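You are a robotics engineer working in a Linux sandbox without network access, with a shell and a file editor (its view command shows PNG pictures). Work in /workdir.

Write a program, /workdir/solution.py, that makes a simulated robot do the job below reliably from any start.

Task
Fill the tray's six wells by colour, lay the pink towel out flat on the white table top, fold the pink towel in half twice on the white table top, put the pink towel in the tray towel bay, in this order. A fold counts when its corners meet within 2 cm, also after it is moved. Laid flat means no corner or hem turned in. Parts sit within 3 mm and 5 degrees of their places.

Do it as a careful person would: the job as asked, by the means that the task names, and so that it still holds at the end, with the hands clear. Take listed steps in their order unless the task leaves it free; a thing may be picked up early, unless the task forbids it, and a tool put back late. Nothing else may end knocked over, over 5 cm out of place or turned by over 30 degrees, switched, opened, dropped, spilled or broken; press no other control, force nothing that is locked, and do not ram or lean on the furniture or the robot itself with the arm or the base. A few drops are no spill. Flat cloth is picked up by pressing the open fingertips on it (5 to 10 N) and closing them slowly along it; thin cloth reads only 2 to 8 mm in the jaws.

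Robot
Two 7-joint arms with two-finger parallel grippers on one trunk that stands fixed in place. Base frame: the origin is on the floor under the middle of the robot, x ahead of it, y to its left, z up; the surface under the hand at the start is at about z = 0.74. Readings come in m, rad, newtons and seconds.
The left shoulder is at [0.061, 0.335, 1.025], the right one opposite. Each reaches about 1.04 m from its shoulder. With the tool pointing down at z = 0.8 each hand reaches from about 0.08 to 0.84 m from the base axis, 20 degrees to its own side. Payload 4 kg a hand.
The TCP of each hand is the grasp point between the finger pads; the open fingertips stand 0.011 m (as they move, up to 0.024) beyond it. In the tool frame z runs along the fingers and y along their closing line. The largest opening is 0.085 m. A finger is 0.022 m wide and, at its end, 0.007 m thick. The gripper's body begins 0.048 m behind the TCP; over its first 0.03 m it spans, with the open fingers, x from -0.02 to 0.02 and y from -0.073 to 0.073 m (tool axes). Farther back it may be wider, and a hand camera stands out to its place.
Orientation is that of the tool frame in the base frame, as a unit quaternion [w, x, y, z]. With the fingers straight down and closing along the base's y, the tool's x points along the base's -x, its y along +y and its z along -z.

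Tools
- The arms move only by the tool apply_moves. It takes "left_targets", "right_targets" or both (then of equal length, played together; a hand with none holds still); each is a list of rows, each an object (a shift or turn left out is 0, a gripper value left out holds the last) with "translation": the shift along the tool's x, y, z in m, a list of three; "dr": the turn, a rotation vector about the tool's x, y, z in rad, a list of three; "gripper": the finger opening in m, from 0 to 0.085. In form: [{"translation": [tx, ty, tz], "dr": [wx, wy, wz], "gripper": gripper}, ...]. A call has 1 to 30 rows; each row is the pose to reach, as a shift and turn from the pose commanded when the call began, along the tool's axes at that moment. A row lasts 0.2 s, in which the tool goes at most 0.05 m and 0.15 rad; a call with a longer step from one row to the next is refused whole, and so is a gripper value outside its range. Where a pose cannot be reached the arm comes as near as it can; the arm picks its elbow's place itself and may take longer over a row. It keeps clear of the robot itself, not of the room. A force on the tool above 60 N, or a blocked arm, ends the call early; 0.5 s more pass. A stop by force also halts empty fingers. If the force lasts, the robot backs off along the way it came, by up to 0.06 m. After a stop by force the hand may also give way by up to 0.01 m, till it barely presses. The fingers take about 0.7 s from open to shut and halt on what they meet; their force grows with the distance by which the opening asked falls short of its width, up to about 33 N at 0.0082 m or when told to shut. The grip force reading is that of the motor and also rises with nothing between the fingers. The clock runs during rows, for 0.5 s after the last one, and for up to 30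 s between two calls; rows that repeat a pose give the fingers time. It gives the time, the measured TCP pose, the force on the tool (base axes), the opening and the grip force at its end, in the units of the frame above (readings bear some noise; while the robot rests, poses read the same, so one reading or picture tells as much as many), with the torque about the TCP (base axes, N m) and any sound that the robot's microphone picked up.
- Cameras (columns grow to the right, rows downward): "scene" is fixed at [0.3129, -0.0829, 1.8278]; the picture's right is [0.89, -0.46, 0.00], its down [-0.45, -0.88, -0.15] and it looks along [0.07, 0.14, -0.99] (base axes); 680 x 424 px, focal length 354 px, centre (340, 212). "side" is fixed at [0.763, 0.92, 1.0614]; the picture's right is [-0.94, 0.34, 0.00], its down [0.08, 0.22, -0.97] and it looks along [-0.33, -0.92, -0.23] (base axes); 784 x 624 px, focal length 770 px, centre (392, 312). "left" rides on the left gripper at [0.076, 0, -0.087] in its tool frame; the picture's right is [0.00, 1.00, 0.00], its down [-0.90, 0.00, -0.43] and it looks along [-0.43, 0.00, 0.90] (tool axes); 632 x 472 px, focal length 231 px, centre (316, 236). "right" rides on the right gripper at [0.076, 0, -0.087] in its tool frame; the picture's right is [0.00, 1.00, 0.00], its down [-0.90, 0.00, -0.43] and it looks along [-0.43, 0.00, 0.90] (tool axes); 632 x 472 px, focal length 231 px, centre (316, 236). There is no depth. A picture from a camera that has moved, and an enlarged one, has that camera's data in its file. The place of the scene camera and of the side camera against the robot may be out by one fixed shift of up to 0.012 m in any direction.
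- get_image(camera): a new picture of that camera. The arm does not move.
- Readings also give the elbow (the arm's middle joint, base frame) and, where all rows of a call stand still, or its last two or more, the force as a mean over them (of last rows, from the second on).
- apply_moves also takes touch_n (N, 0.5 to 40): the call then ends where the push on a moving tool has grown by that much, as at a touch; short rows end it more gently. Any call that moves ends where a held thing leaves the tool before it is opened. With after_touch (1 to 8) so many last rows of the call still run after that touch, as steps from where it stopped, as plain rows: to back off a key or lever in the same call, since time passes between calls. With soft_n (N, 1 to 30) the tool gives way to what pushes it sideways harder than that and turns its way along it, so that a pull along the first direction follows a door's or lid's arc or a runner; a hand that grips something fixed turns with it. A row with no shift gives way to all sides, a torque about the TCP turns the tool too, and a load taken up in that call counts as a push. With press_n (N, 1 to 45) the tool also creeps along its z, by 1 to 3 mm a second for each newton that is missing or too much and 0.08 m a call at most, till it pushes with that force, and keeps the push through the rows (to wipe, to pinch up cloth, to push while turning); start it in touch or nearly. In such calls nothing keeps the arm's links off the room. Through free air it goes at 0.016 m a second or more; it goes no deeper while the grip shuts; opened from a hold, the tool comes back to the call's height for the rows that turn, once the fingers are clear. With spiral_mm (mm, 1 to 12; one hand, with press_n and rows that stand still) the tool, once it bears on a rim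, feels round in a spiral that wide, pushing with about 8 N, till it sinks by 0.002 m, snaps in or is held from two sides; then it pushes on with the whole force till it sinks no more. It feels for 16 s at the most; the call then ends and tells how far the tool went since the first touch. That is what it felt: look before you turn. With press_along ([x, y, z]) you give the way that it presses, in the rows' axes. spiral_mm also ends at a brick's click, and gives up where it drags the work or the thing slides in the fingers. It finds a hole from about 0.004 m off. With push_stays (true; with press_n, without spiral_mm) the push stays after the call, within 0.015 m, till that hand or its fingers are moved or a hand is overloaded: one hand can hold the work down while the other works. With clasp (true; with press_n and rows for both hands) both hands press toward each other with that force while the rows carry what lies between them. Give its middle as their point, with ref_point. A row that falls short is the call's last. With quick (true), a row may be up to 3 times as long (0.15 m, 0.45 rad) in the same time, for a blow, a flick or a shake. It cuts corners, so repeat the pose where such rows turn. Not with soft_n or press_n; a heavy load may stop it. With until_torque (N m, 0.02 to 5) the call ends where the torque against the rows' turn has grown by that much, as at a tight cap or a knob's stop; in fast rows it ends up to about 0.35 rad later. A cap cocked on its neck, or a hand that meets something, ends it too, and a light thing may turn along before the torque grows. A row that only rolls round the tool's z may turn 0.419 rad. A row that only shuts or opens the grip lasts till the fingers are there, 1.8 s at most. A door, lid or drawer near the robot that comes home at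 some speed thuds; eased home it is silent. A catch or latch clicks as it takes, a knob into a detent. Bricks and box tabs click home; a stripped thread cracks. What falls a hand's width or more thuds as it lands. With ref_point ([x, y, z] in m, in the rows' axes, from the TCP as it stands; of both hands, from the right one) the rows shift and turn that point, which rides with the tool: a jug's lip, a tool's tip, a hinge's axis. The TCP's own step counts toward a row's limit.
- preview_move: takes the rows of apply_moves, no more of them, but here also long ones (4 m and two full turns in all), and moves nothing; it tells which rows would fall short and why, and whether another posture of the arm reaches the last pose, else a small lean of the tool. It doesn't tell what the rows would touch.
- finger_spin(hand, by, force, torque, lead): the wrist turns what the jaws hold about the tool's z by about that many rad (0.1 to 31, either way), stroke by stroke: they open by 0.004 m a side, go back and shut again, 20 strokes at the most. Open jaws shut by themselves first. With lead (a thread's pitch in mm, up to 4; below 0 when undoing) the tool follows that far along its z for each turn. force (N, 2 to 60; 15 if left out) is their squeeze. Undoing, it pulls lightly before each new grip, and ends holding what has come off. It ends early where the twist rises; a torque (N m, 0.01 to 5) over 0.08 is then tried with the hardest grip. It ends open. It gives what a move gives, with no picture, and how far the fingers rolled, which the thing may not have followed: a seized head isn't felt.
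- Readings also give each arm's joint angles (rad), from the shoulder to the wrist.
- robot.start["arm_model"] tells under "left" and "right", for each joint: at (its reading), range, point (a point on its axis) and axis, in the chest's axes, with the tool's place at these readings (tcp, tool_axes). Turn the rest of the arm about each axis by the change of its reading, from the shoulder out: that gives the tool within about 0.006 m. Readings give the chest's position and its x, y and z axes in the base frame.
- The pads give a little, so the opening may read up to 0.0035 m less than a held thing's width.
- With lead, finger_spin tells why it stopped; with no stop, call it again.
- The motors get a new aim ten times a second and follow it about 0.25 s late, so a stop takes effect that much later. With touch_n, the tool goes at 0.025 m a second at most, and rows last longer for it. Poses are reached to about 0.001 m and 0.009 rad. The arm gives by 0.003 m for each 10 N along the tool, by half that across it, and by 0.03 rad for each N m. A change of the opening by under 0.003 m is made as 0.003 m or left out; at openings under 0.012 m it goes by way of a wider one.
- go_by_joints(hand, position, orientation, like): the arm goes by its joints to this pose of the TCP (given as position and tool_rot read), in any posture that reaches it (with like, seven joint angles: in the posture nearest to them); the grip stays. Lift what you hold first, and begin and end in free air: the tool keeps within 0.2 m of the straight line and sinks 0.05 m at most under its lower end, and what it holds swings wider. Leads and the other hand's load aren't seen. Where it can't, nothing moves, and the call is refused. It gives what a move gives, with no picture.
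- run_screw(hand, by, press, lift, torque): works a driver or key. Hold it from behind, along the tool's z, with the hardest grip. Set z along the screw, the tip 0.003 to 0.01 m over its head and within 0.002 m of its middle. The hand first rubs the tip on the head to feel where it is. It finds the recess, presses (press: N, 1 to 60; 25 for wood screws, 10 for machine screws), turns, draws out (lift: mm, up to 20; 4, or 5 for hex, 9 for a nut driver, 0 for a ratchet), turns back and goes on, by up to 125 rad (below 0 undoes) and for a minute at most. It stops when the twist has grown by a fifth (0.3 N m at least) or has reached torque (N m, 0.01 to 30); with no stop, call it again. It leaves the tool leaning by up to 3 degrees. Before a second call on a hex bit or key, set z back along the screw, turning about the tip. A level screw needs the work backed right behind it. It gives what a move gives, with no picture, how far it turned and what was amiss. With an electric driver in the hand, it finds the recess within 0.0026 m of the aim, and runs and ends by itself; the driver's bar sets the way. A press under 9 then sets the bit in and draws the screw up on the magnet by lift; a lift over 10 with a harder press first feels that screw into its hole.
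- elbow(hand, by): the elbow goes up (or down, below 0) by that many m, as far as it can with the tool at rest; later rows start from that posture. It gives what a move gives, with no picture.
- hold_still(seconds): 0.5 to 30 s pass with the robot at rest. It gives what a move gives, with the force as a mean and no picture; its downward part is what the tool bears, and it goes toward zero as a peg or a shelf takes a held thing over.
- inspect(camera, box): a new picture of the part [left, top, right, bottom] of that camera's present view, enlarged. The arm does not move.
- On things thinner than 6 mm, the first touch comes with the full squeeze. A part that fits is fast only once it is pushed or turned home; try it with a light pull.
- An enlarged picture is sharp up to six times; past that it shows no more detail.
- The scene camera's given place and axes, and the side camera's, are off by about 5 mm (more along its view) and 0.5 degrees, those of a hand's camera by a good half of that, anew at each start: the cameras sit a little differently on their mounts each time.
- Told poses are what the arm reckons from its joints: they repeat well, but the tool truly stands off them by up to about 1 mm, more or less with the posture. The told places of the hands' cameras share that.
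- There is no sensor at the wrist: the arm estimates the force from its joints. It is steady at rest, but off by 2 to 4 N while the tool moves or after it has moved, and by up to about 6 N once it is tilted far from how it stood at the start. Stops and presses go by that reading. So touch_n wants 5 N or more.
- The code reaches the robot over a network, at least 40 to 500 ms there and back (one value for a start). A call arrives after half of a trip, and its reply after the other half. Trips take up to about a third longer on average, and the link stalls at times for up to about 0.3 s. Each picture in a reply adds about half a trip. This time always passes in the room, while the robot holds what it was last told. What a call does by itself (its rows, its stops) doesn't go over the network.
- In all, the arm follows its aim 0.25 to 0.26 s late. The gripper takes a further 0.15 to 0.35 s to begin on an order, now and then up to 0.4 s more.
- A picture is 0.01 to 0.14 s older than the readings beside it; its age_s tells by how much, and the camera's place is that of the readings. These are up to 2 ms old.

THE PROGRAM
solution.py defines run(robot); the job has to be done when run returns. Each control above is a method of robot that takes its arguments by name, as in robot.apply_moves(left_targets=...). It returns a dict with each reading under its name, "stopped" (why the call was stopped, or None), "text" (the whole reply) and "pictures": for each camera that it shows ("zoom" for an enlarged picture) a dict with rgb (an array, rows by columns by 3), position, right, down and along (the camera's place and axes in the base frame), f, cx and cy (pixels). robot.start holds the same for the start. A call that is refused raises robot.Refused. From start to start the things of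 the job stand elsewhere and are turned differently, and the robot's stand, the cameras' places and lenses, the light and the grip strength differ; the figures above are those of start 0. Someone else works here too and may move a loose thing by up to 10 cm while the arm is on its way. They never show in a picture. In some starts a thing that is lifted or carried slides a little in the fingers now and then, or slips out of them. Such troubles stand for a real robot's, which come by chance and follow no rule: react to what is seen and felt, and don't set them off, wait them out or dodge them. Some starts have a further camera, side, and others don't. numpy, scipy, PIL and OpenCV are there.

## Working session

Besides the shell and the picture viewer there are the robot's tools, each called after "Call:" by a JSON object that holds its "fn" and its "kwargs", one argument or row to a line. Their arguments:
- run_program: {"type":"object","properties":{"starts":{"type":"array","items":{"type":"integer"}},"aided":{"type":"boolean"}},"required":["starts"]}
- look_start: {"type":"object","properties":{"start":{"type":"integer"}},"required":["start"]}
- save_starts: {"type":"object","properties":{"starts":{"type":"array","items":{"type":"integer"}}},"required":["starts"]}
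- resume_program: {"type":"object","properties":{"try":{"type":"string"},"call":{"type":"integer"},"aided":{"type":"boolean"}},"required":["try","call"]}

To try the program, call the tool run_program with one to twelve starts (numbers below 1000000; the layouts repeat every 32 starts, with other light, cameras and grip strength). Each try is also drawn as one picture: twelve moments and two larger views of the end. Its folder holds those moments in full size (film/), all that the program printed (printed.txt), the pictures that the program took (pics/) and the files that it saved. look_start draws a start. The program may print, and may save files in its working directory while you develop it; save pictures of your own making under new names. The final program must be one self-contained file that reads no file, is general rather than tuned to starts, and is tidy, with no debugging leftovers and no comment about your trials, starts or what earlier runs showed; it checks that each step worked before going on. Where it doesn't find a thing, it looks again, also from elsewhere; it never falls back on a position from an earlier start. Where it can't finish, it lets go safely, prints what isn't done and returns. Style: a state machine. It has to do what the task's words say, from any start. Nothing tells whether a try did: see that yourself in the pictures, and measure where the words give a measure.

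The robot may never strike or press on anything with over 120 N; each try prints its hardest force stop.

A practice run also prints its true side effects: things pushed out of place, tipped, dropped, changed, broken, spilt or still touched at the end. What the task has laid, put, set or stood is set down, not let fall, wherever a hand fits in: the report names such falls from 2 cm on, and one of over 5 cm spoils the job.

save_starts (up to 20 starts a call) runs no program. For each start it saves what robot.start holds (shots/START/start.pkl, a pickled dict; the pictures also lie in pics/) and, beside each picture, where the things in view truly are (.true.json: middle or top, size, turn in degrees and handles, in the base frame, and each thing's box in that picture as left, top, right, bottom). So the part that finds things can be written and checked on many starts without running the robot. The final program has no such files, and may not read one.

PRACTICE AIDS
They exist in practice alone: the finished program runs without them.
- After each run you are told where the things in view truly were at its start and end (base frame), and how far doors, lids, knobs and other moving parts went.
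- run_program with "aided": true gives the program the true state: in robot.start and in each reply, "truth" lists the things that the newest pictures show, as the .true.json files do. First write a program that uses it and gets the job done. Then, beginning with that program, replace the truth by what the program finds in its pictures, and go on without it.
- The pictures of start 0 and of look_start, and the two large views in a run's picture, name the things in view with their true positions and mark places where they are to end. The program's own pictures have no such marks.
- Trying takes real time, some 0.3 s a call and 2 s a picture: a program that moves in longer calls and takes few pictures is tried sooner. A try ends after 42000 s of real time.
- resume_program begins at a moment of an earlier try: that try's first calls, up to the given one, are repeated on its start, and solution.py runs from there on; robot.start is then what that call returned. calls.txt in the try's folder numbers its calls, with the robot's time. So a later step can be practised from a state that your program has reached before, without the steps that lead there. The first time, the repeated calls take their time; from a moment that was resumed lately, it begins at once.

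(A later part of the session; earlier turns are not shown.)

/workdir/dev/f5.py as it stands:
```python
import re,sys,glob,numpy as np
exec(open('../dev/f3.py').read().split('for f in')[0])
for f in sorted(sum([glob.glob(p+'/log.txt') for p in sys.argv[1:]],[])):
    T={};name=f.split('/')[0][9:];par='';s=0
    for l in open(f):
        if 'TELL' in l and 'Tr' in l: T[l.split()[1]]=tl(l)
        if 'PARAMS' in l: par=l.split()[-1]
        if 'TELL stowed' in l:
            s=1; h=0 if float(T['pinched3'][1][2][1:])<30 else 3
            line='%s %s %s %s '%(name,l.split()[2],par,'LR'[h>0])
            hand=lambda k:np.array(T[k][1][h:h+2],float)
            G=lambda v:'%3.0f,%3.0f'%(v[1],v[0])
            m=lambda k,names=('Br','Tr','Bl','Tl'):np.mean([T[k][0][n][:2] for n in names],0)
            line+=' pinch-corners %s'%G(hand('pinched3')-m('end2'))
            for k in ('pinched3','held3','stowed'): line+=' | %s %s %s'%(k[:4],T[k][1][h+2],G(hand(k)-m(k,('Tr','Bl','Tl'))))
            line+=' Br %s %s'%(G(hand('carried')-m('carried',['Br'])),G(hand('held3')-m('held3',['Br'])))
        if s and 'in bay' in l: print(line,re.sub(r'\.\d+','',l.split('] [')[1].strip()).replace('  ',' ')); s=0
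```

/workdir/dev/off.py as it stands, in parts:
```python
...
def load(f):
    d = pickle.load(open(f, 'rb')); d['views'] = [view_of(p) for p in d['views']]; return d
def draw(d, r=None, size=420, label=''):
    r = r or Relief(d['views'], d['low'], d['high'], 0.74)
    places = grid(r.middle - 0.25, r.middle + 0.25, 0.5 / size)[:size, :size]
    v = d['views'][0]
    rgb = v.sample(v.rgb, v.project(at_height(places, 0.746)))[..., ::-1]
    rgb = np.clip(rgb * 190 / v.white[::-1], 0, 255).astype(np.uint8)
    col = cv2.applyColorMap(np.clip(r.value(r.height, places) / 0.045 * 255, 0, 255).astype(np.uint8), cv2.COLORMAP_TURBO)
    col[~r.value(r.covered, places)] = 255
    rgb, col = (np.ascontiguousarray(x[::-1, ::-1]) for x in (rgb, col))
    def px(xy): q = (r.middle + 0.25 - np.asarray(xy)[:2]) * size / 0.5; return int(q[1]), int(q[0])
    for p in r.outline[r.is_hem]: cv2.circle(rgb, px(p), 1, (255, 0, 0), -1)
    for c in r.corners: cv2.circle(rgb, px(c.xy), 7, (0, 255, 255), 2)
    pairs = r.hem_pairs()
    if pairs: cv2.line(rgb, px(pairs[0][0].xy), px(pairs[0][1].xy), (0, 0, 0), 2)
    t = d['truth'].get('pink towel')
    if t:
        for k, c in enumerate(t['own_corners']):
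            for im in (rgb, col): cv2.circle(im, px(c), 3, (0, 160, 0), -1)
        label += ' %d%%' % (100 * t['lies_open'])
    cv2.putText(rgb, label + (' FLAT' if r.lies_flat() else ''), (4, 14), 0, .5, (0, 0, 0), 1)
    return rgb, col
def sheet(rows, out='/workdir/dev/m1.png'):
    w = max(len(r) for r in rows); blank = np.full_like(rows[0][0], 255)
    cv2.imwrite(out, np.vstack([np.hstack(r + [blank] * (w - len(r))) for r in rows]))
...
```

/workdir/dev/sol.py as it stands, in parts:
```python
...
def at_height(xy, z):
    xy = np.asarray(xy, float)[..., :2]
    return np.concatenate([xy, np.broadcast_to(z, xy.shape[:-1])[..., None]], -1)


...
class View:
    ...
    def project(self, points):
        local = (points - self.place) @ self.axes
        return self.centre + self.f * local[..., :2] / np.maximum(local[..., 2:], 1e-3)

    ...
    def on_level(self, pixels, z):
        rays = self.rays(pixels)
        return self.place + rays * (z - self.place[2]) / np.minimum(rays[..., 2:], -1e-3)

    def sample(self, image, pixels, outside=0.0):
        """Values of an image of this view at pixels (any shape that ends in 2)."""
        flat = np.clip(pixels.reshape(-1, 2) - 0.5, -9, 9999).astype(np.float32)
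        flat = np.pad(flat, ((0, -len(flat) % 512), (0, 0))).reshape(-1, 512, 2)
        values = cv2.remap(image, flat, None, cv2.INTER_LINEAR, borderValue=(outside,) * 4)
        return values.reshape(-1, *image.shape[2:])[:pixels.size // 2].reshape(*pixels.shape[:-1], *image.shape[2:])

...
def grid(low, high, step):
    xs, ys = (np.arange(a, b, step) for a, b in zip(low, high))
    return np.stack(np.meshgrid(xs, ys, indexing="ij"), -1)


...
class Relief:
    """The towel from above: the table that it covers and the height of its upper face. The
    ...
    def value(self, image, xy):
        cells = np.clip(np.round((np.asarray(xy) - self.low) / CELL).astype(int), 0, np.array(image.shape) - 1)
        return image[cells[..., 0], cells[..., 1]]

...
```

```bash
cd /workdir/dev; cat off.py; cat > t17.py <<'EOF'
from off import *
ims=[]
sel=dict(a.split(':') for a in [])
for a in sys.argv[2:]:
    s,k=a.split(':'); f=glob.glob(sys.argv[1]+s+'/k%s_*.pkl'%k)[0]
    d=load(f); v=d['views'][0]; c=np.array(d['truth']['pink towel']['own_corners']); m=d['tray_']['top'][:2]+[0,-0.044]
    places=grid(m-0.13,m+0.13,0.26/300)[:300,:300]
    rgb=v.sample(v.rgb,v.project(at_height(places,0.765)))[...,::-1]
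    rgb=np.ascontiguousarray(np.clip(rgb*200/v.white[::-1],0,255).astype(np.uint8)[::-1,::-1])
    for k,j in d['ids'].items():
        q=(m+0.13-v.on_level(v.project(c[j]),0.765)[:2])*300/0.26; cv2.circle(rgb,(int(q[1]),int(q[0])),2,dict(Bl=(0,0,255),Tl=(0,160,0),Br=(255,0,0),Tr=(0,0,0))[k],-1)
    cv2.putText(rgb,a+' c%d'%d['call'],(4,14),0,.5,(0,0,0),1); ims.append(rgb)
sheet([ims[i:i+5] for i in range(0,len(ims),5)])
EOF
python3 t17.py ../runs/069_start 19:21 19:36 19:58 20:22 20:44 20:62 22:17 23:23 23:53 24:34 24:51 25:42 26:27 28:30 28:49 29:18 29:32 29:63 30:17 26:54
```

```text
import pickle, glob, sys
import sol
from sol import *
sol.note = lambda *a: None
def view_of(p):
    v = View(p, p['white']); v.raw = p['rgb']; v.hidden = np.unpackbits(p['hidden'])[:v.height * v.width].reshape(v.height, v.width) * np.uint8(255); return v
def load(f):
    d = pickle.load(open(f, 'rb')); d['views'] = [view_of(p) for p in d['views']]; return d
def draw(d, r=None, size=420, label=''):
    r = r or Relief(d['views'], d['low'], d['high'], 0.74)
    places = grid(r.middle - 0.25, r.middle + 0.25, 0.5 / size)[:size, :size]
    v = d['views'][0]
    rgb = v.sample(v.rgb, v.project(at_height(places, 0.746)))[..., ::-1]
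    rgb = np.clip(rgb * 190 / v.white[::-1], 0, 255).astype(np.uint8)
    col = cv2.applyColorMap(np.clip(r.value(r.height, places) / 0.045 * 255, 0, 255).astype(np.uint8), cv2.COLORMAP_TURBO)
    col[~r.value(r.covered, places)] = 255
    rgb, col = (np.ascontiguousarray(x[::-1, ::-1]) for x in (rgb, col))
    def px(xy): q = (r.middle + 0.25 - np.asarray(xy)[:2]) * size / 0.5; return int(q[1]), int(q[0])
    for p in r.outline[r.is_hem]: cv2.circle(rgb, px(p), 1, (255, 0, 0), -1)
    for c in r.corners: cv2.circle(rgb, px(c.xy), 7, (0, 255, 255), 2)
    pairs = r.hem_pairs()
    if pairs: cv2.line(rgb, px(pairs[0][0].xy), px(pairs[0][1].xy), (0, 0, 0), 2)
    t = d['truth'].get('pink towel')
    if t:
        for k, c in enumerate(t['own_corners']):
            for im in (rgb, col): cv2.circle(im, px(c), 3, (0, 160, 0), -1)
        label += ' %d%%' % (100 * t['lies_open'])
    cv2.putText(rgb, label + (' FLAT' if r.lies_flat() else ''), (4, 14), 0, .5, (0, 0, 0), 1)
    return rgb, col
def sheet(rows, out='/workdir/dev/m1.png'):
    w = max(len(r) for r in rows); blank = np.full_like(rows[0][0], 255)
    cv2.imwrite(out, np.vstack([np.hstack(r + [blank] * (w - len(r))) for r in rows]))
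if __name__ == '__main__':
    size = int(sys.argv[1]); both = sys.argv[2] == 'b'; rows = []
    for run in sys.argv[3:]:
        ims = [draw(load(f), size=size, label=run.split('start')[-1] + '/' + f.split('/')[-1][1:3]) for f in sorted(glob.glob(run + '/k*_relief.pkl'))[:9]]
        if ims:
            rows.append([i[0] for i in ims])
            if both: rows.append([i[1] for i in ims])
    sheet(rows)
```

View /workdir/dev/m1.png

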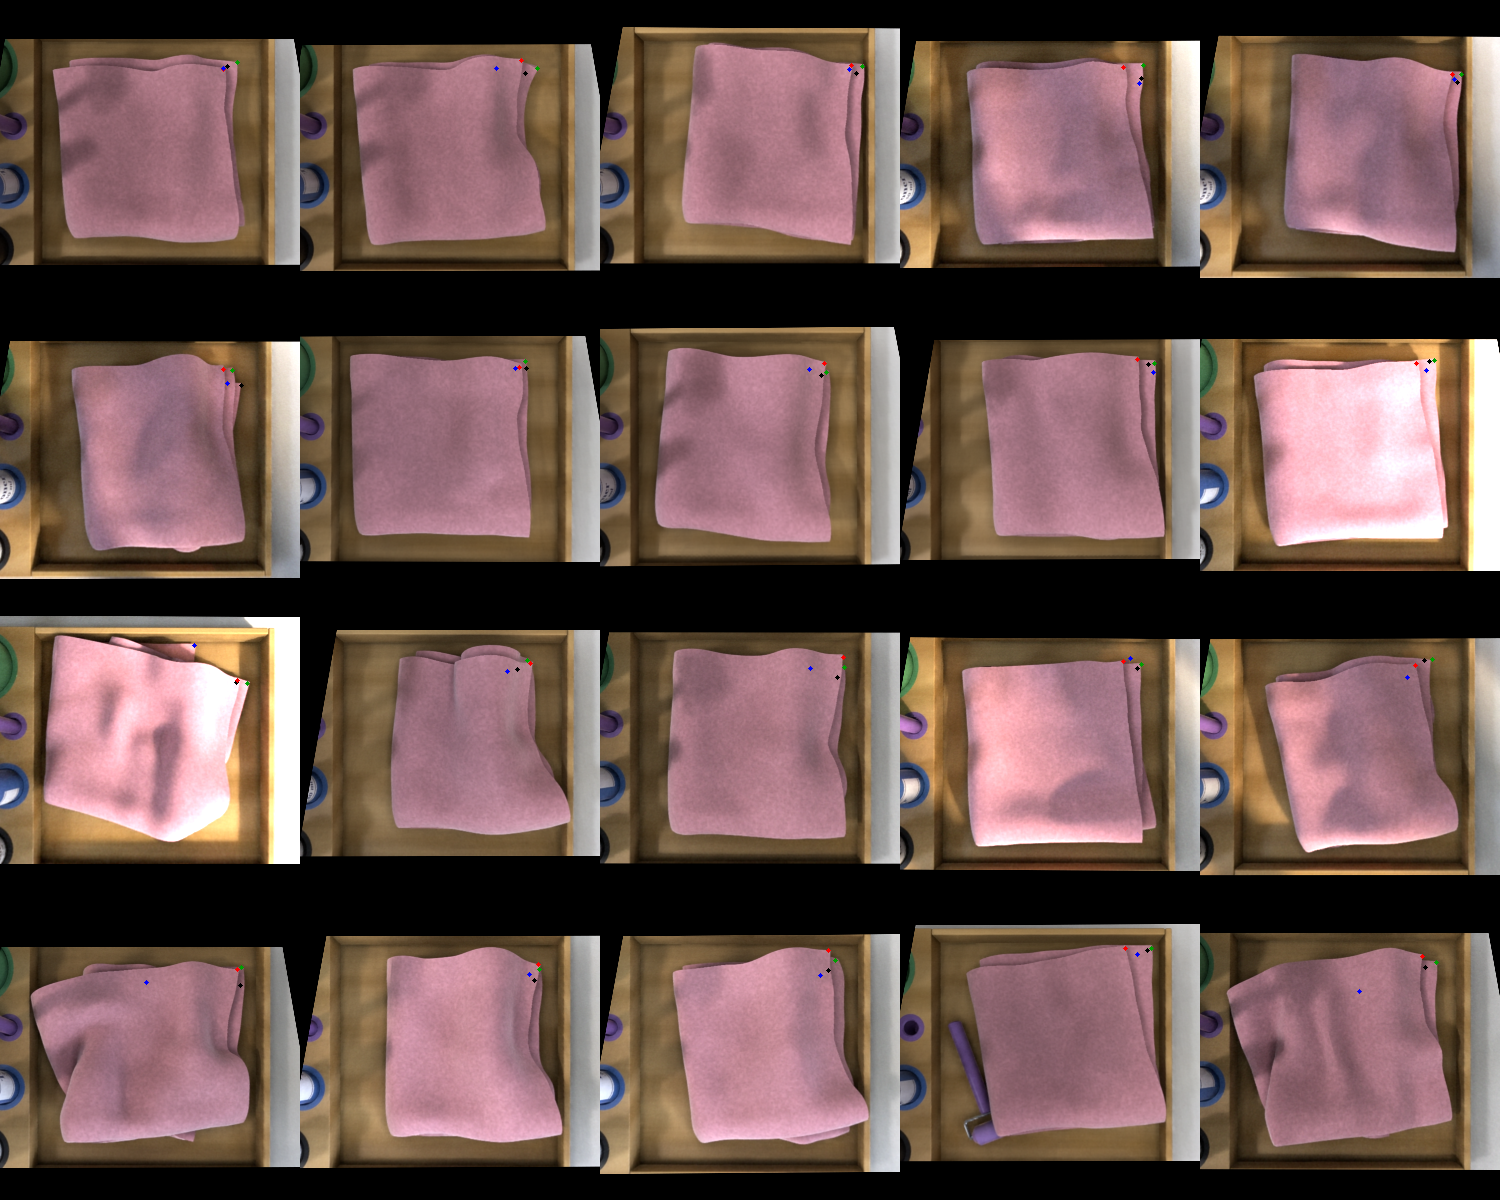

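```bash
cd /workdir/dev; cat > t18.py <<'EOF'
from off import *
ims=[]
for a in sys.argv[2:]:
    s,k=a.split(':'); f=glob.glob(sys.argv[1]+s+'/k%s_*.pkl'%k)[0]
    d=load(f); r=Relief(d['views'], d['low'], d['high'], 0.74); m=d['tray_']['top'][:2]+[0,-0.044]
    places=grid(m-0.13,m+0.13,0.26/240)[:240,:240]
    col = cv2.applyColorMap(np.clip((r.value(r.height, places)-0.02) / 0.04 * 255, 0, 255).astype(np.uint8), cv2.COLORMAP_TURBO)
    col[~r.value(r.covered, places)] = 255
    col=np.ascontiguousarray(col[::-1,::-1])
    L=open(sys.argv[1]+s+'/log.txt').read().split('KEEP %d '%int(k))[0].split('TELL stowed')[-1].split('\n')[0].split('|')[1].split()
    h=0 if float(L[2][1:])>60 else 3; xy=np.array(L[h:h+2],float)/1000; w=float(L[h+2][1:])/2000
    for dy in (-w,w):
        q=(m+0.13-xy-[0,dy])*240/0.26; cv2.line(col,(int(q[1]),int(q[0])-10),(int(q[1]),int(q[0])+10),(0,0,0),2)
    cv2.putText(col,a,(4,14),0,.5,(0,0,0),1); ims.append(col)
sheet([ims[i:i+6] for i in range(0,len(ims),6)])
EOF
python3 t18.py ../runs/069_start 19:21 19:58 20:22 20:44 20:62 22:17 23:23 23:53 25:42 28:49 29:32 29:63; cat src/60_spread.py | sed -n 1,175p
```

```text
# ------------------------------------------------------------------ handling cloth

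PINCH_OPENING = 0.040
PINCH_FORCE = 6.5
HOVER = 0.06
EMPTY_JAWS = 0.0015
PATCH = 0.03                                # half the side of a piece of outline that is followed
BEST_WORK_PLACE = np.array([0.49, 0.0])     # where both hands reach all of the towel
FORWARD = np.array([1.0, 0.0])


def tips_at(xy, z, yaw, lean=(0.0, 0.0), opening=0.005):
    """The pose with the fingertips at a place."""
    pose = Pose(at_height(xy, z), yaw, lean)
    return pose.but(by=-pose.rot[:, 2] * tip_length(opening))


def closing_yaw(direction):
    """A yaw at which the jaws close along a level direction."""
    return angle_of(direction) - math.pi / 2


def hand_points(pose):
    """Points on the hand's boxes, for keeping the other hand off them."""
    shares = np.array(list(itertools.product((0, 1), (0, 1), (0, 0.33, 0.67, 1))))
    boxes = hand_boxes(PINCH_OPENING)
    return pose.xyz + (boxes[:, :1] + shares * (boxes[:, 1:] - boxes[:, :1])).reshape(-1, 3) @ pose.rot.T


def together(steps):
    return {h: [step[h] for step in steps] for h in steps[0]}


def turning(start, end, count=6):
    """Steps from one pair of poses to another in which the hands come no nearer or farther on the way."""
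    first, last = ((poses["left"].xyz - poses["right"].xyz)[:2] for poses in (start, end))
    steps = []
    for share in np.linspace(0, 1, count + 1)[1:]:
        step = {h: start[h].towards(end[h], share) for h in HANDS}
        middle = (step["left"].xyz + step["right"].xyz) / 2
        angle = angle_of(first) + share * nearest_turn(angle_of(last) - angle_of(first), 0)
        half = at_height(heading(angle) * ((1 - share) * norm(first) + share * norm(last)) / 2, 0.0)
        steps.append({h: step[h].but(xyz=middle + side * half) for h, side in zip(HANDS, (1, -1))})
    return steps


class ClothHands:
    """Pinching, holding and letting go of cloth, and looking at it."""

    def __init__(self, arms, eyes):
        self.arms, self.eyes = arms, eyes
        self.table_z = eyes.table_z
        self.towel_at = None
        self.latest = None          # the latest relief
        self.top_hem = None         # two spots on the uppermost hem of a fold that has to be undone

    def within_reach(self, paths):
        return {h: [self.arms.leant_into_reach(h, pose) for pose in path] for h, path in paths.items()}

    def fly(self, goals, height=0.20):
        """Takes empty hands up, across and down to their goals."""
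        for h in filter(self.arms.wound_up, goals):
            note('unwind', h, self.arms.reading[h + '_joint angles'])
            self.arms.move(self.within_reach({h: [self.arms.aim[h].but(z=self.table_z + 0.28)]}))
            self.arms.swing(h, self.aside(h))
        paths = {}
        for h, goal in goals.items():
            far = norm((goal.xyz - self.arms.aim[h].xyz)[:2]) > 0.08 or self.arms.aim[h].turn_to(goal) > 0.5
            ends = [p.but(z=max(p.xyz[2], self.table_z + (height if far else HOVER))) for p in (self.arms.aim[h], goal)]
            paths[h] = [ends[0].towards(ends[1], k / 5) for k in range(6)] + [goal]
        self.arms.go(self.within_reach(paths))

    def aside(self, hand):
        """The pose of a hand that is out of the way."""
        xy = (0.36, 0.56 if hand == "left" else -0.66)
        yaw = np.clip(self.arms.aim[hand].yaw, *(self.arms.middle_yaw(hand, xy) + np.array([-1.9, 1.9])))
        return Pose(at_height(xy, self.table_z + 0.32), yaw)

    # -- looking

    def facing(self, xy, distance, leans=((0.0, 0.0),)):
        """Poses of the left hand that have a place in the middle of what its camera sees past the
        fingers, one for each lean, and leant further all alike if the arm's reach calls for it."""
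        outward = unit(xy - self.arms.shoulder["left"][:2])
        yaw = nearest_turn(math.pi, self.arms.middle_yaw("left", xy))
        for extra in sorted(np.arange(-0.4, 0.9, 0.04), key=abs):
            poses = [Pose(at_height(xy, self.table_z), yaw, lean + extra * outward) for lean in leans]
            poses = [pose.but(by=-pose.rot @ [0.076 - 0.09 * distance, 0.0, distance - 0.087]) for pose in poses]
            if all(self.arms.reaches("left", pose) for pose in poses):
                return poses
        raise Setback("the left hand cannot look at the towel")

    def towel_bounds(self, view):
        """The corners of a box round the towel, if a view shows it."""
        places = grid((0.12, -0.85), (1.1, 0.7), 0.005)
        patch = largest_patch(plan_map([view], "pink", places, self.table_z + 2 * LAYER) > 0.5)
        return (places[patch].min(0), places[patch].max(0)) if patch.sum() > 200 else None

    def find_towel(self):
        """Looks where the towel was last seen, then over the whole table. Returns a box round it."""
        known = [] if self.towel_at is None else [self.towel_at]
        for xy in known + [np.array(xy) for xy in ((0.62, 0.2), (0.5, -0.15), (0.45, 0.4))]:
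            for _ in range(3):
                self.fly({"left": self.facing(xy, 0.44)[0], "right": self.aside("right")})
                bounds = self.towel_bounds(self.eyes.look("left"))
                if bounds is None:
                    break
                self.towel_at = np.mean(bounds, 0)
                if norm(self.towel_at - xy) < 0.08:
                    return bounds
                xy = self.towel_at
        raise Setback("the towel is not in sight")

    def relief(self):
        """Measures the towel in three enlarged pictures from different places."""
        low, high = self.find_towel()
        low, high = low - 0.025, high + 0.025
        box = at_height(list(itertools.product(*zip(low, high))), self.table_z + LAYER)
        distance = np.clip(1.15 * (high - low).max(), 0.28, 0.44)
        views = []
        for pose in self.facing(self.towel_at, distance, 0.15 * heading(np.radians([0, 120, 240]))):
            self.arms.go({"left": pose})
            views.append(self.eyes.close_up(self.eyes.look("left"), "left", box, margin=0))
        self.latest = Relief(views, low, high, self.table_z)
        keep(self.latest, low, high)
        return self.latest

    # -- choosing poses

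    def leanings(self, hand, spot, yaw, z):
        """The reachable poses with the open fingertips round a spot, each with what its lean costs."""
        options = []
        for roll, pitch in itertools.product((0, 0.17, -0.17, 0.35, -0.35, 0.5, -0.5), (0, 0.12, -0.12, 0.24)):
            pose = tips_at(spot.xy, z, yaw, roll * left_of(spot.inward) + pitch * spot.inward, PINCH_OPENING)
            if self.arms.reaches(hand, pose) and self.arms.reaches(hand, pose.but(by=UP * HOVER)):
                options.append((abs(roll) + 3 * abs(pitch), pose))
        return options

    def apart(self, left, right):
        """Whether the hands, and the arms as seen from above, are clear of each other."""
        arms = [np.linspace(self.arms.shoulder[h], p.xyz - WRIST_TO_TCP * p.rot[:, 2], 12)[:, :2]
                for h, p in zip(HANDS, (left, right))]
        return (norm(arms[0][:, None] - arms[1]).min() > 0.17
                and left.clearance(PINCH_OPENING, hand_points(right)).min() > 0.02
                and right.clearance(PINCH_OPENING, hand_points(left)).min() > 0.02)

    def side_by_side(self, spots, yaws, z):
        """The cost and the poses of the least leaning way to have both hands at their spots."""
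        options = itertools.product(*(self.leanings(h, spots[h], yaws[h], z) for h in HANDS))
        for (a, left), (b, right) in sorted(options, key=lambda o: o[0][0] ** 2 + o[1][0] ** 2)[:120]:
            if self.apart(left, right):
                return a + b, {"left": left, "right": right}
        return math.inf, None

    # -- pinching

    def cover_round(self, hand, xy, half):
        """Maps of where a hand's camera sees cloth round a place, and of where it sees at all."""
        places = at_height(grid(xy - half, xy + half, CELL), self.table_z + LAYER)
        view = self.eyes.close_up(self.eyes.look(hand), hand, places[::10, ::10])
        pixels = view.project(places)
        return view.sample(view.mask("pink"), pixels), view.sees(pixels).astype(np.float32)

    def displacement(self, hand, patch, xy, reach):
        """How far from its place a hand's camera sees the piece of outline that a map of the cloth shows."""
        shown, seen = self.cover_round(hand, xy, PATCH + reach)
        misses = (cv2.matchTemplate(seen - shown, patch, cv2.TM_CCORR) + cv2.matchTemplate(shown, 1 - patch, cv2.TM_CCORR)
                  + 0.1 * cv2.matchTemplate(1 - seen, np.ones_like(patch), cv2.TM_CCORR)) / patch.size
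        offset = np.array(np.unravel_index(misses.argmin(), misses.shape)) * CELL - reach
        note('displacement', hand, offset * 1000, misses.min(), seen.mean())
        if misses.min() > 0.1 or np.abs(offset).max() > reach - 2 * CELL:
            raise Setback("the towel is not where it was")
        return offset
```

View /workdir/dev/m1.png

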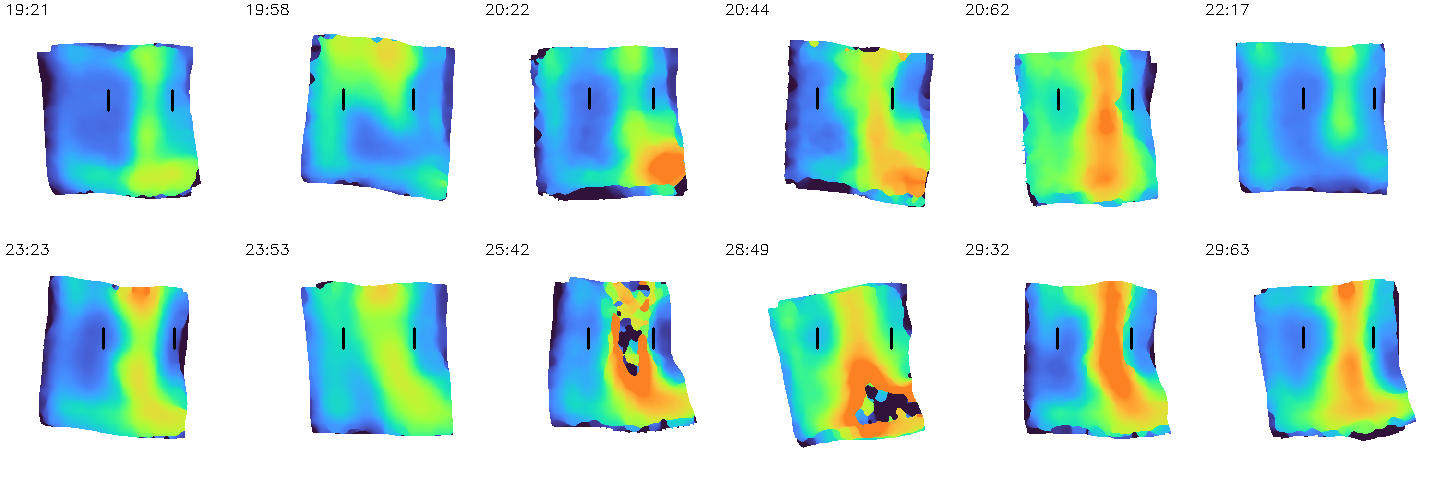

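```bash
cd /workdir
cat dev/src/40_wells.py
```

```text
# ------------------------------------------------------------------ filling the wells

PAD_DEPTH = 0.012       # from the fingertips to the middle of the hold
APPROACH_GAP = 0.014    # how much wider than a part the jaws are as they come down
RELEASE_GAP = 0.007
SQUEEZE = 0.004
TILTS = (0.0, -0.15, 0.15, -0.3, 0.3, -0.42)
TRAVEL_HEIGHT = 0.165   # of the TCP over the table; the fingers clear every part


def hold_pose(kind, foot, yaw, tilt):
    """The pose that holds a standing part, tilted about the jaws' closing line."""
    pose = Pose(foot, yaw, tilt * heading(yaw))
    return pose.but(by=UP * kind.grip_at - pose.rot[:, 2] * (tip_length(kind.grip_width) - PAD_DEPTH))


def risk(clearance):
    return 30 * np.exp(-np.minimum(clearance, 0.03) / 0.002)


class Holds:
    """The reachable poses that hold a part at a place, and what each of them risks."""

    def __init__(self, arms, hand, part, gap, others, clutter, any_spin=True):
        kind = part.kind
        middle = arms.middle_yaw(hand, part.foot)
        first, count = (0.0, 24) if any_spin else (angle_of(part.rot[:, 0]), 2)
        yaws = [nearest_turn(first + 2 * math.pi * k / count, middle) for k in range(count)]
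        options = [(tilt, hold_pose(kind, part.foot, yaw, tilt)) for yaw in yaws for tilt in TILTS]
        options = [(tilt, pose) for tilt, pose in options
                   if arms.reaches(hand, pose) and arms.reaches(hand, pose.but(by=UP * 0.06))]
        self.tilts = np.array([tilt for tilt, _ in options])
        self.poses = [pose for _, pose in options]

        def clearances(points):
            points = points[norm((points - part.foot)[:, :2]) < 0.14]
            return np.array([pose.clearance(kind.grip_width + gap, points).min(initial=1.0) for pose in self.poses])
        self.own_cost = (np.abs(self.tilts) + 0.1 * np.array([pose.yaw - middle for pose in self.poses]) ** 2
                         + 0.1 * risk(clearances(clutter)))
        self.risks = {colour: risk(clearances(points)) for colour, points in others.items()}

    def best(self, present, tilt):
        """The cost and the pose of the best hold at a tilt, among the parts that are present."""
        costs = self.own_cost + sum(self.risks[colour] for colour in present if colour in self.risks)
        costs = np.where(self.tilts == tilt, costs, 1e6)
        return (costs.min(), self.poses[costs.argmin()]) if self.poses else (1e6, None)


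class WellFiller:
    """The states that bring the parts to their wells."""

    def __init__(self, arms, eyes):
        self.arms, self.eyes = arms, eyes
        self.hand = "left"
        self.tray = None
        self.loose = {}             # the parts on the table, by colour
        self.seated = {}            # the turn of each part that is in its well
        self.clutter = np.zeros((0, 3))
        self.target = None          # the colour in work
        self.take_at = self.set_at = self.tilt = None
        self.held = None            # the part in the hand, in the tool's frame

    # -- looking

    def in_well(self, colour):
        return Part(KINDS[colour], self.tray.seat(colour), self.seated.get(colour, np.eye(3)))

    def lookouts(self):
        """Views of the table from one place after another."""
        for x, y, lean in ((0.42, 0.22, 0.0), (0.66, 0.25, 0.3), (0.50, 0.45, 0.1), (0.52, 0.0, 0.2)):
            yaw = nearest_turn(math.pi, self.arms.middle_yaw(self.hand, (x, y)))
            pose = Pose((x, y, self.eyes.table_z + 0.33), yaw, (lean, 0.0))
            self.travel(self.arms.leant_into_reach(self.hand, pose))
            yield self.eyes.look(self.hand)

    def travel(self, pose, height=TRAVEL_HEIGHT):
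        """Goes up, across and down to a pose."""
        now = self.arms.aim[self.hand]
        level = self.eyes.table_z + height
        path = [self.arms.leant_into_reach(self.hand, p.but(z=level)) if p.xyz[2] < level else p for p in (now, pose)]
        across = [self.arms.leant_into_reach(self.hand, path[0].towards(path[1], k / 6)) for k in range(1, 6)]
        far = norm(pose.xyz - now.xyz) > 0.1
        self.arms.go({self.hand: [path[0].but(), *(across if far else []), path[1], pose]})

    def places_near(self, middle, reach, step=0.004):
        feet = at_height(grid(middle[:2] - reach, middle[:2] + reach, step).reshape(-1, 2), self.eyes.table_z)
        return feet[~self.tray.covers(feet)]

    def locate_tray(self):
        """Finds the tray, and learns from its rings how the hand's camera sits."""
        views = []
        for view in self.lookouts():
            views.append(view)
            tray = find_tray(views, self.eyes.table_z)
            if tray:
                break
        else:
            raise Setback("the tray is not in sight")
        middle = tray.rings().mean(0)
        views = []
        for turn in (-1.6, 0.0, 1.6):
            pose = Pose(at_height(middle, self.eyes.table_z + TRAVEL_HEIGHT), self.arms.middle_yaw(self.hand, middle) + turn)
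            self.travel(self.arms.leant_into_reach(self.hand, pose.but(by=-0.025 * pose.rot[:, 0])))
            views.append(self.eyes.close_up(self.eyes.look(self.hand), self.hand, tray.rings(), margin=25))
        mount, tray, misfit = calibrate(views, tray)
        if misfit > 0.0003:
            raise Setback("the views of the rings do not agree")
        self.eyes.mount[self.hand], self.tray = mount, tray
        note('mount', mount * 1000, misfit, tray.top, 'cam-tcp', (views[-1].told_place - self.arms.pose(self.hand).xyz - self.arms.pose(self.hand).rot @ [.0763, 0, -.087]) * 1000)
        return "survey"

    def follow_tray(self, views):
        """Brings the tray's place up to date; says whether it was seen."""
        for view in views:
            for guess in (self.tray, find_tray([view], self.eyes.table_z, self.tray.wells)):
                if guess:
                    tray, share = guess.followed(view)
                    if share > 0.5:
                        self.tray = tray
                        return True
        return False

    def survey(self):
        """Finds the parts that are not yet in their wells."""
        views = []
        wanted = [colour for colour in KINDS if colour not in self.seated]
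        for view in self.lookouts():
            views.append(view)
            if len(views) > 1:
                self.follow_tray(views)
                for seen in views:
                    self.hide_wells(seen)
                feet = self.places_near(np.array([0.6, 0.15]), np.array([0.38, 0.45]))
                found = {colour: find_standing(views, KINDS[colour], feet) for colour in wanted}
                self.loose = {colour: part for colour, part in found.items() if part}
                if len(self.loose) == len(wanted):
                    break
        if not self.loose:
            raise Setback("no part is in sight")
        note('found', {c: terr(p) for c, p in self.loose.items()})
        self.map_clutter(views)
        return "choose"

    def map_clutter(self, views):
        """Notes where the towel and the wooden things are, to keep the fingers off them."""
        places = grid((0.2, -0.3), (0.98, 0.6), 0.006).reshape(-1, 2)
        for part in self.loose.values():
            places = places[norm(places - part.foot[:2]) > part.kind.radius + 0.006]
        table_z = self.eyes.table_z
        self.clutter = np.vstack([at_height(places[plan_map(views, colour, places, table_z + seen_at) > 0.7], table_z + top)
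                                  for colour, seen_at, top in (("wood", 0.024, 0.024), ("pink", 0.015, 0.04))])

    # -- planning

    def holds(self, colour):
        """The holds on a part where it stands and in its well."""
        loose = {c: part.surface() for c, part in self.loose.items() if c != colour}
        seats = {c: self.in_well(c).surface() for c in KINDS if c != colour}
        nothing = np.zeros((0, 3))
        part = self.loose[colour]
        return (Holds(self.arms, self.hand, part, APPROACH_GAP, loose,
                      np.vstack([self.clutter, *(seats[c] for c in self.seated)]), not part.kind.has_head),
                Holds(self.arms, self.hand, self.in_well(colour), RELEASE_GAP, seats,
                      np.vstack([nothing, *loose.values()])))

    @staticmethod
    def best_transfer(holds, loose, seated):
        """The cost of the best way to move a part, the poses that take and set it, and their tilt."""
        ways = [(holds[0].best(loose, tilt), holds[1].best(seated, tilt), tilt) for tilt in TILTS]
        take, put, tilt = min(ways, key=lambda way: way[0][0] + way[1][0])
        return take[0] + put[0], take[1], put[1], tilt

    def choose(self):
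        """Picks the part to go on with, from the order that leaves the fingers most room."""
        if len(self.seated) == len(KINDS):
            return "check wells"
        if not self.loose:
            return "survey"
        holds = {colour: self.holds(colour) for colour in self.loose}

        @functools.cache
        def best_order(left):
            if not left:
                return 0.0, None
            seated = set(KINDS) - left - (set(KINDS) - set(self.loose) - set(self.seated))
            return min((self.best_transfer(holds[c], left, seated)[0] + best_order(left - {c})[0]
                        + 0.01 * len(left) * KINDS[c].height, c) for c in left)
        self.target = best_order(frozenset(self.loose))[1]
        self.plan(holds[self.target])
        return "approach"

    def plan(self, holds):
        cost, self.take_at, self.set_at, self.tilt = self.best_transfer(holds, self.loose, self.seated)
        if cost >= 1e6:
            raise Setback(f"the {self.target} part is out of reach")

    # -- moving a part

    def sight_target(self, reach):
        """Finds the target anew, in an enlarged picture. Returns the whole view and how far it has moved."""
        before = self.loose[self.target]
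        whole = self.eyes.look(self.hand)
        self.hide_wells(whole)
        part = find_standing([whole], before.kind, self.places_near(before.foot, reach, 0.003))
        if part is None:
            raise Setback(f"the {self.target} part is no longer where it was")
        view = self.eyes.close_up(whole, self.hand, np.vstack(part.pieces()))
        sight = at_height(unit((part.foot - view.place)[:2]), 0.0)
        part, share = part.best_fitted(view, shifts(LEVEL, 0.005) + turns([UP], 0.3 * part.kind.has_head),
                                       np.outer([0, -0.007, 0.007], sight))
        if share < 0.3:
            raise Setback(f"the {self.target} part's outline is not clear")
        note('sight', self.target, part.foot, share, terr(part))
        self.loose[self.target] = part
        return whole, norm(part.foot - before.foot)

    def approach(self):
        """Goes over the target and takes a closer look at it and at its neighbours."""
        kind = KINDS[self.target]
        height = max(TRAVEL_HEIGHT, kind.height + 0.07)
        over = self.take_at.but(z=self.eyes.table_z + height, grip=kind.grip_width + APPROACH_GAP)
        self.travel(self.arms.leant_into_reach(self.hand, over))
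        whole, moved = self.sight_target(0.13)
        for colour, part in self.loose.items():
            if colour != self.target and norm(part.foot - self.loose[self.target].foot) < 0.16:
                self.loose[colour] = find_standing([whole], part.kind, self.places_near(part.foot, 0.12)) or part
        yaw = self.take_at.yaw
        self.plan(self.holds(self.target))
        return "approach" if moved > 0.03 or abs(self.take_at.yaw - yaw) > 0.8 else "grasp"

    def grasp(self):
        """Comes down round the target, closes on it and notes how it sits in the hand."""
        arms, hand, kind = self.arms, self.hand, KINDS[self.target]
        above = UP * (kind.height - kind.grip_at + PAD_DEPTH + 0.018)
        self.travel(self.take_at.but(by=above), max(TRAVEL_HEIGHT, kind.height + 0.07))
        if self.sight_target(0.03)[1] > 0.008:
            return "approach"
        part = self.loose[self.target]
        yaw = nearest_turn(angle_of(part.rot[:, 0]), self.take_at.yaw, math.pi) if kind.has_head else self.take_at.yaw
        pose = hold_pose(kind, part.foot, yaw, self.tilt)
        arms.go({hand: pose.but(by=above - UP * 0.008)})
        arms.go({hand: pose}, touch_n=7)
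        arms.grip(hand, kind.grip_width - SQUEEZE)
        if not self.has_part():
            raise Setback(f"the jaws missed the {self.target} part")
        pose = arms.pose(hand)
        self.held = Part(kind, (part.foot - pose.xyz) @ pose.rot * [1, 0, 1], pose.rot.T @ part.rot)
        del self.loose[self.target]
        return "carry"

    def has_part(self):
        width = KINDS[self.target].grip_width
        return abs(self.arms.width(self.hand) - width) < 0.003 and self.arms.reading[self.hand + "_grasp_force"] > 6

    def carried(self, pose):
        return Part(self.held.kind, pose.xyz + pose.rot @ self.held.foot, pose.rot @ self.held.rot)

    def upright_at(self, foot):
        """The pose that holds the carried part upright with its foot at a place."""
        axis = self.carried(self.set_at).rot[:, 2]
        rot = turn_about(np.cross(axis, UP)) @ self.set_at.rot
        return Pose.of(foot - rot @ self.held.foot, rot, self.set_at.yaw)

    def headroom(self, start, end):
        """The height over the table at which a carried part's foot clears what is on its way."""
        way = np.linspace(start[:2], end[:2], 20)
        parts = [*self.loose.values(), *map(self.in_well, self.seated)]
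        tops = [p.at(p.kind.height)[2] - self.eyes.table_z for p in parts if norm(way - p.foot[:2]).min() < 0.12]
        return max([0.065, *tops]) + 0.02

    def carry(self):
        """Takes the part to a place just beyond its well, from which the camera sees both apart."""
        part, well = self.carried(self.arms.pose(self.hand)), self.tray.well(self.target)
        beyond = well[:2] + (1.7 * part.kind.radius + 0.003) * heading(self.set_at.yaw)
        pose = self.upright_at(at_height(beyond, self.eyes.table_z + self.headroom(part.foot, well)))
        self.travel(self.arms.leant_into_reach(self.hand, pose), pose.xyz[2] - self.eyes.table_z)
        if self.sight_well() > 0.015:
            seats = {c: self.in_well(c).surface() for c in self.seated}
            holds = Holds(self.arms, self.hand, self.in_well(self.target), RELEASE_GAP, seats, np.zeros((0, 3)))
            self.set_at = holds.best(self.seated, self.tilt)[1] or self.set_at
            return "carry"
        return "insert"

    def sight_well(self):
        """Measures the part in the hand and the tray in one picture. Returns how far the well has moved."""
        if not self.has_part():
            raise Setback(f"the {self.target} part has slipped out")
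        pose, before = self.arms.pose(self.hand), self.tray.well(self.target)
        part = self.carried(pose)
        whole = self.eyes.look(self.hand)
        self.hide_parts(whole, part)
        if not self.follow_tray([whole]):
            raise Setback("the tray is no longer where it was")
        view = self.eyes.close_up(whole, self.hand, np.vstack([*part.pieces(), self.tray.ring(self.target, 0.012)]))
        across, closing, pivot = at_height(heading(pose.yaw), 0.0), pose.rot[:, 1], part.rot[:, 2] * part.kind.grip_at
        freedoms = (shifts([across], 0.003) + shifts([closing], 0.0015) + shifts([UP], 0.0005)
                    + turns([closing], 0.06, pivot) + turns([across], 0.04 if part.kind.has_head else 0.005, pivot))
        fitted, share = part.best_fitted(view, freedoms, np.outer([0, -0.007, 0.007], across))
        note('held', self.target, (fitted.foot - part.foot) * 1000, 'share', share, 'tilt', math.degrees(fitted.tilt), terr(fitted))
        if share > 0.25:
            part = fitted
            self.held = Part(part.kind, (part.foot - pose.xyz) @ pose.rot, pose.rot.T @ part.rot)
        self.hide_parts(view, part)
        tray, share = self.tray.fitted(view, 0.003)
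        if share > 0.4:
            self.tray = tray
        return norm(self.tray.well(self.target) - before)

    def hide_parts(self, view, *more):
        for part in (*map(self.in_well, self.seated), *more):
            view.hide(part.pieces() + part.cap(), 2)

    def hide_wells(self, view):
        view.hide([self.tray.ring(colour, 0.003) for colour in KINDS])
        self.hide_parts(view)

    def insert(self):
        """Lowers the part into its well, feeling for the floor. A touch on the rim tells anew how
        far the foot stands out of the jaws."""
        arms, hand = self.arms, self.hand
        well, seat = self.tray.well(self.target), self.tray.seat(self.target)
        over = self.upright_at(at_height(well, self.carried(arms.aim[hand]).foot[2]))
        arms.go({hand: [arms.leant_into_reach(hand, over), self.upright_at(well + UP * 0.022)]}, speed=0.15, rest=1)
        touched = arms.move({hand: self.upright_at(seat - UP * 0.008)}, touch_n=7)
        if not self.has_part():
            raise Setback(f"the {self.target} part has slipped out")
        pose = arms.pose(hand)
        rise = self.carried(pose).foot[2] - well[2]
        note('rise', rise * 1000, touched and touched[:60], terr(self.carried(pose)))
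        if rise < -0.004:
            return "release"
        self.held.foot += pose.rot.T @ UP * (-0.0005 - rise)
        return "carry"

    def release(self):
        """Lets go of the part, withdraws and looks whether it sits in its well."""
        arms, hand, colour = self.arms, self.hand, self.target
        spin = angle_of(self.carried(arms.pose(hand)).rot[:, 0])
        arms.grip(hand, KINDS[colour].grip_width + RELEASE_GAP)
        self.held = None
        self.seated[colour] = turn_about(UP * spin)
        arms.go({hand: arms.aim[hand].but(by=UP * 0.06)}, speed=0.15)
        return "choose"

    def check(self):
        """Looks at the wells from two sides: what stands out of each has to be its part."""
        middle = self.tray.rings().mean(0)
        views = []
        for turn in (-1.3, 0.0, 1.3):
            pose = Pose(at_height(middle, self.eyes.table_z + 0.22), self.arms.middle_yaw(self.hand, middle) + turn)
            self.travel(self.arms.leant_into_reach(self.hand, pose.but(by=0.04 * pose.rot[:, 0])))
            points = np.vstack([piece for colour in KINDS for piece in self.in_well(colour).pieces()])
            views.append(self.eyes.close_up(self.eyes.look(self.hand), self.hand, points))
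        stash('wells', views=views, tray=self.tray, seated=self.seated)
        return "find room"
```

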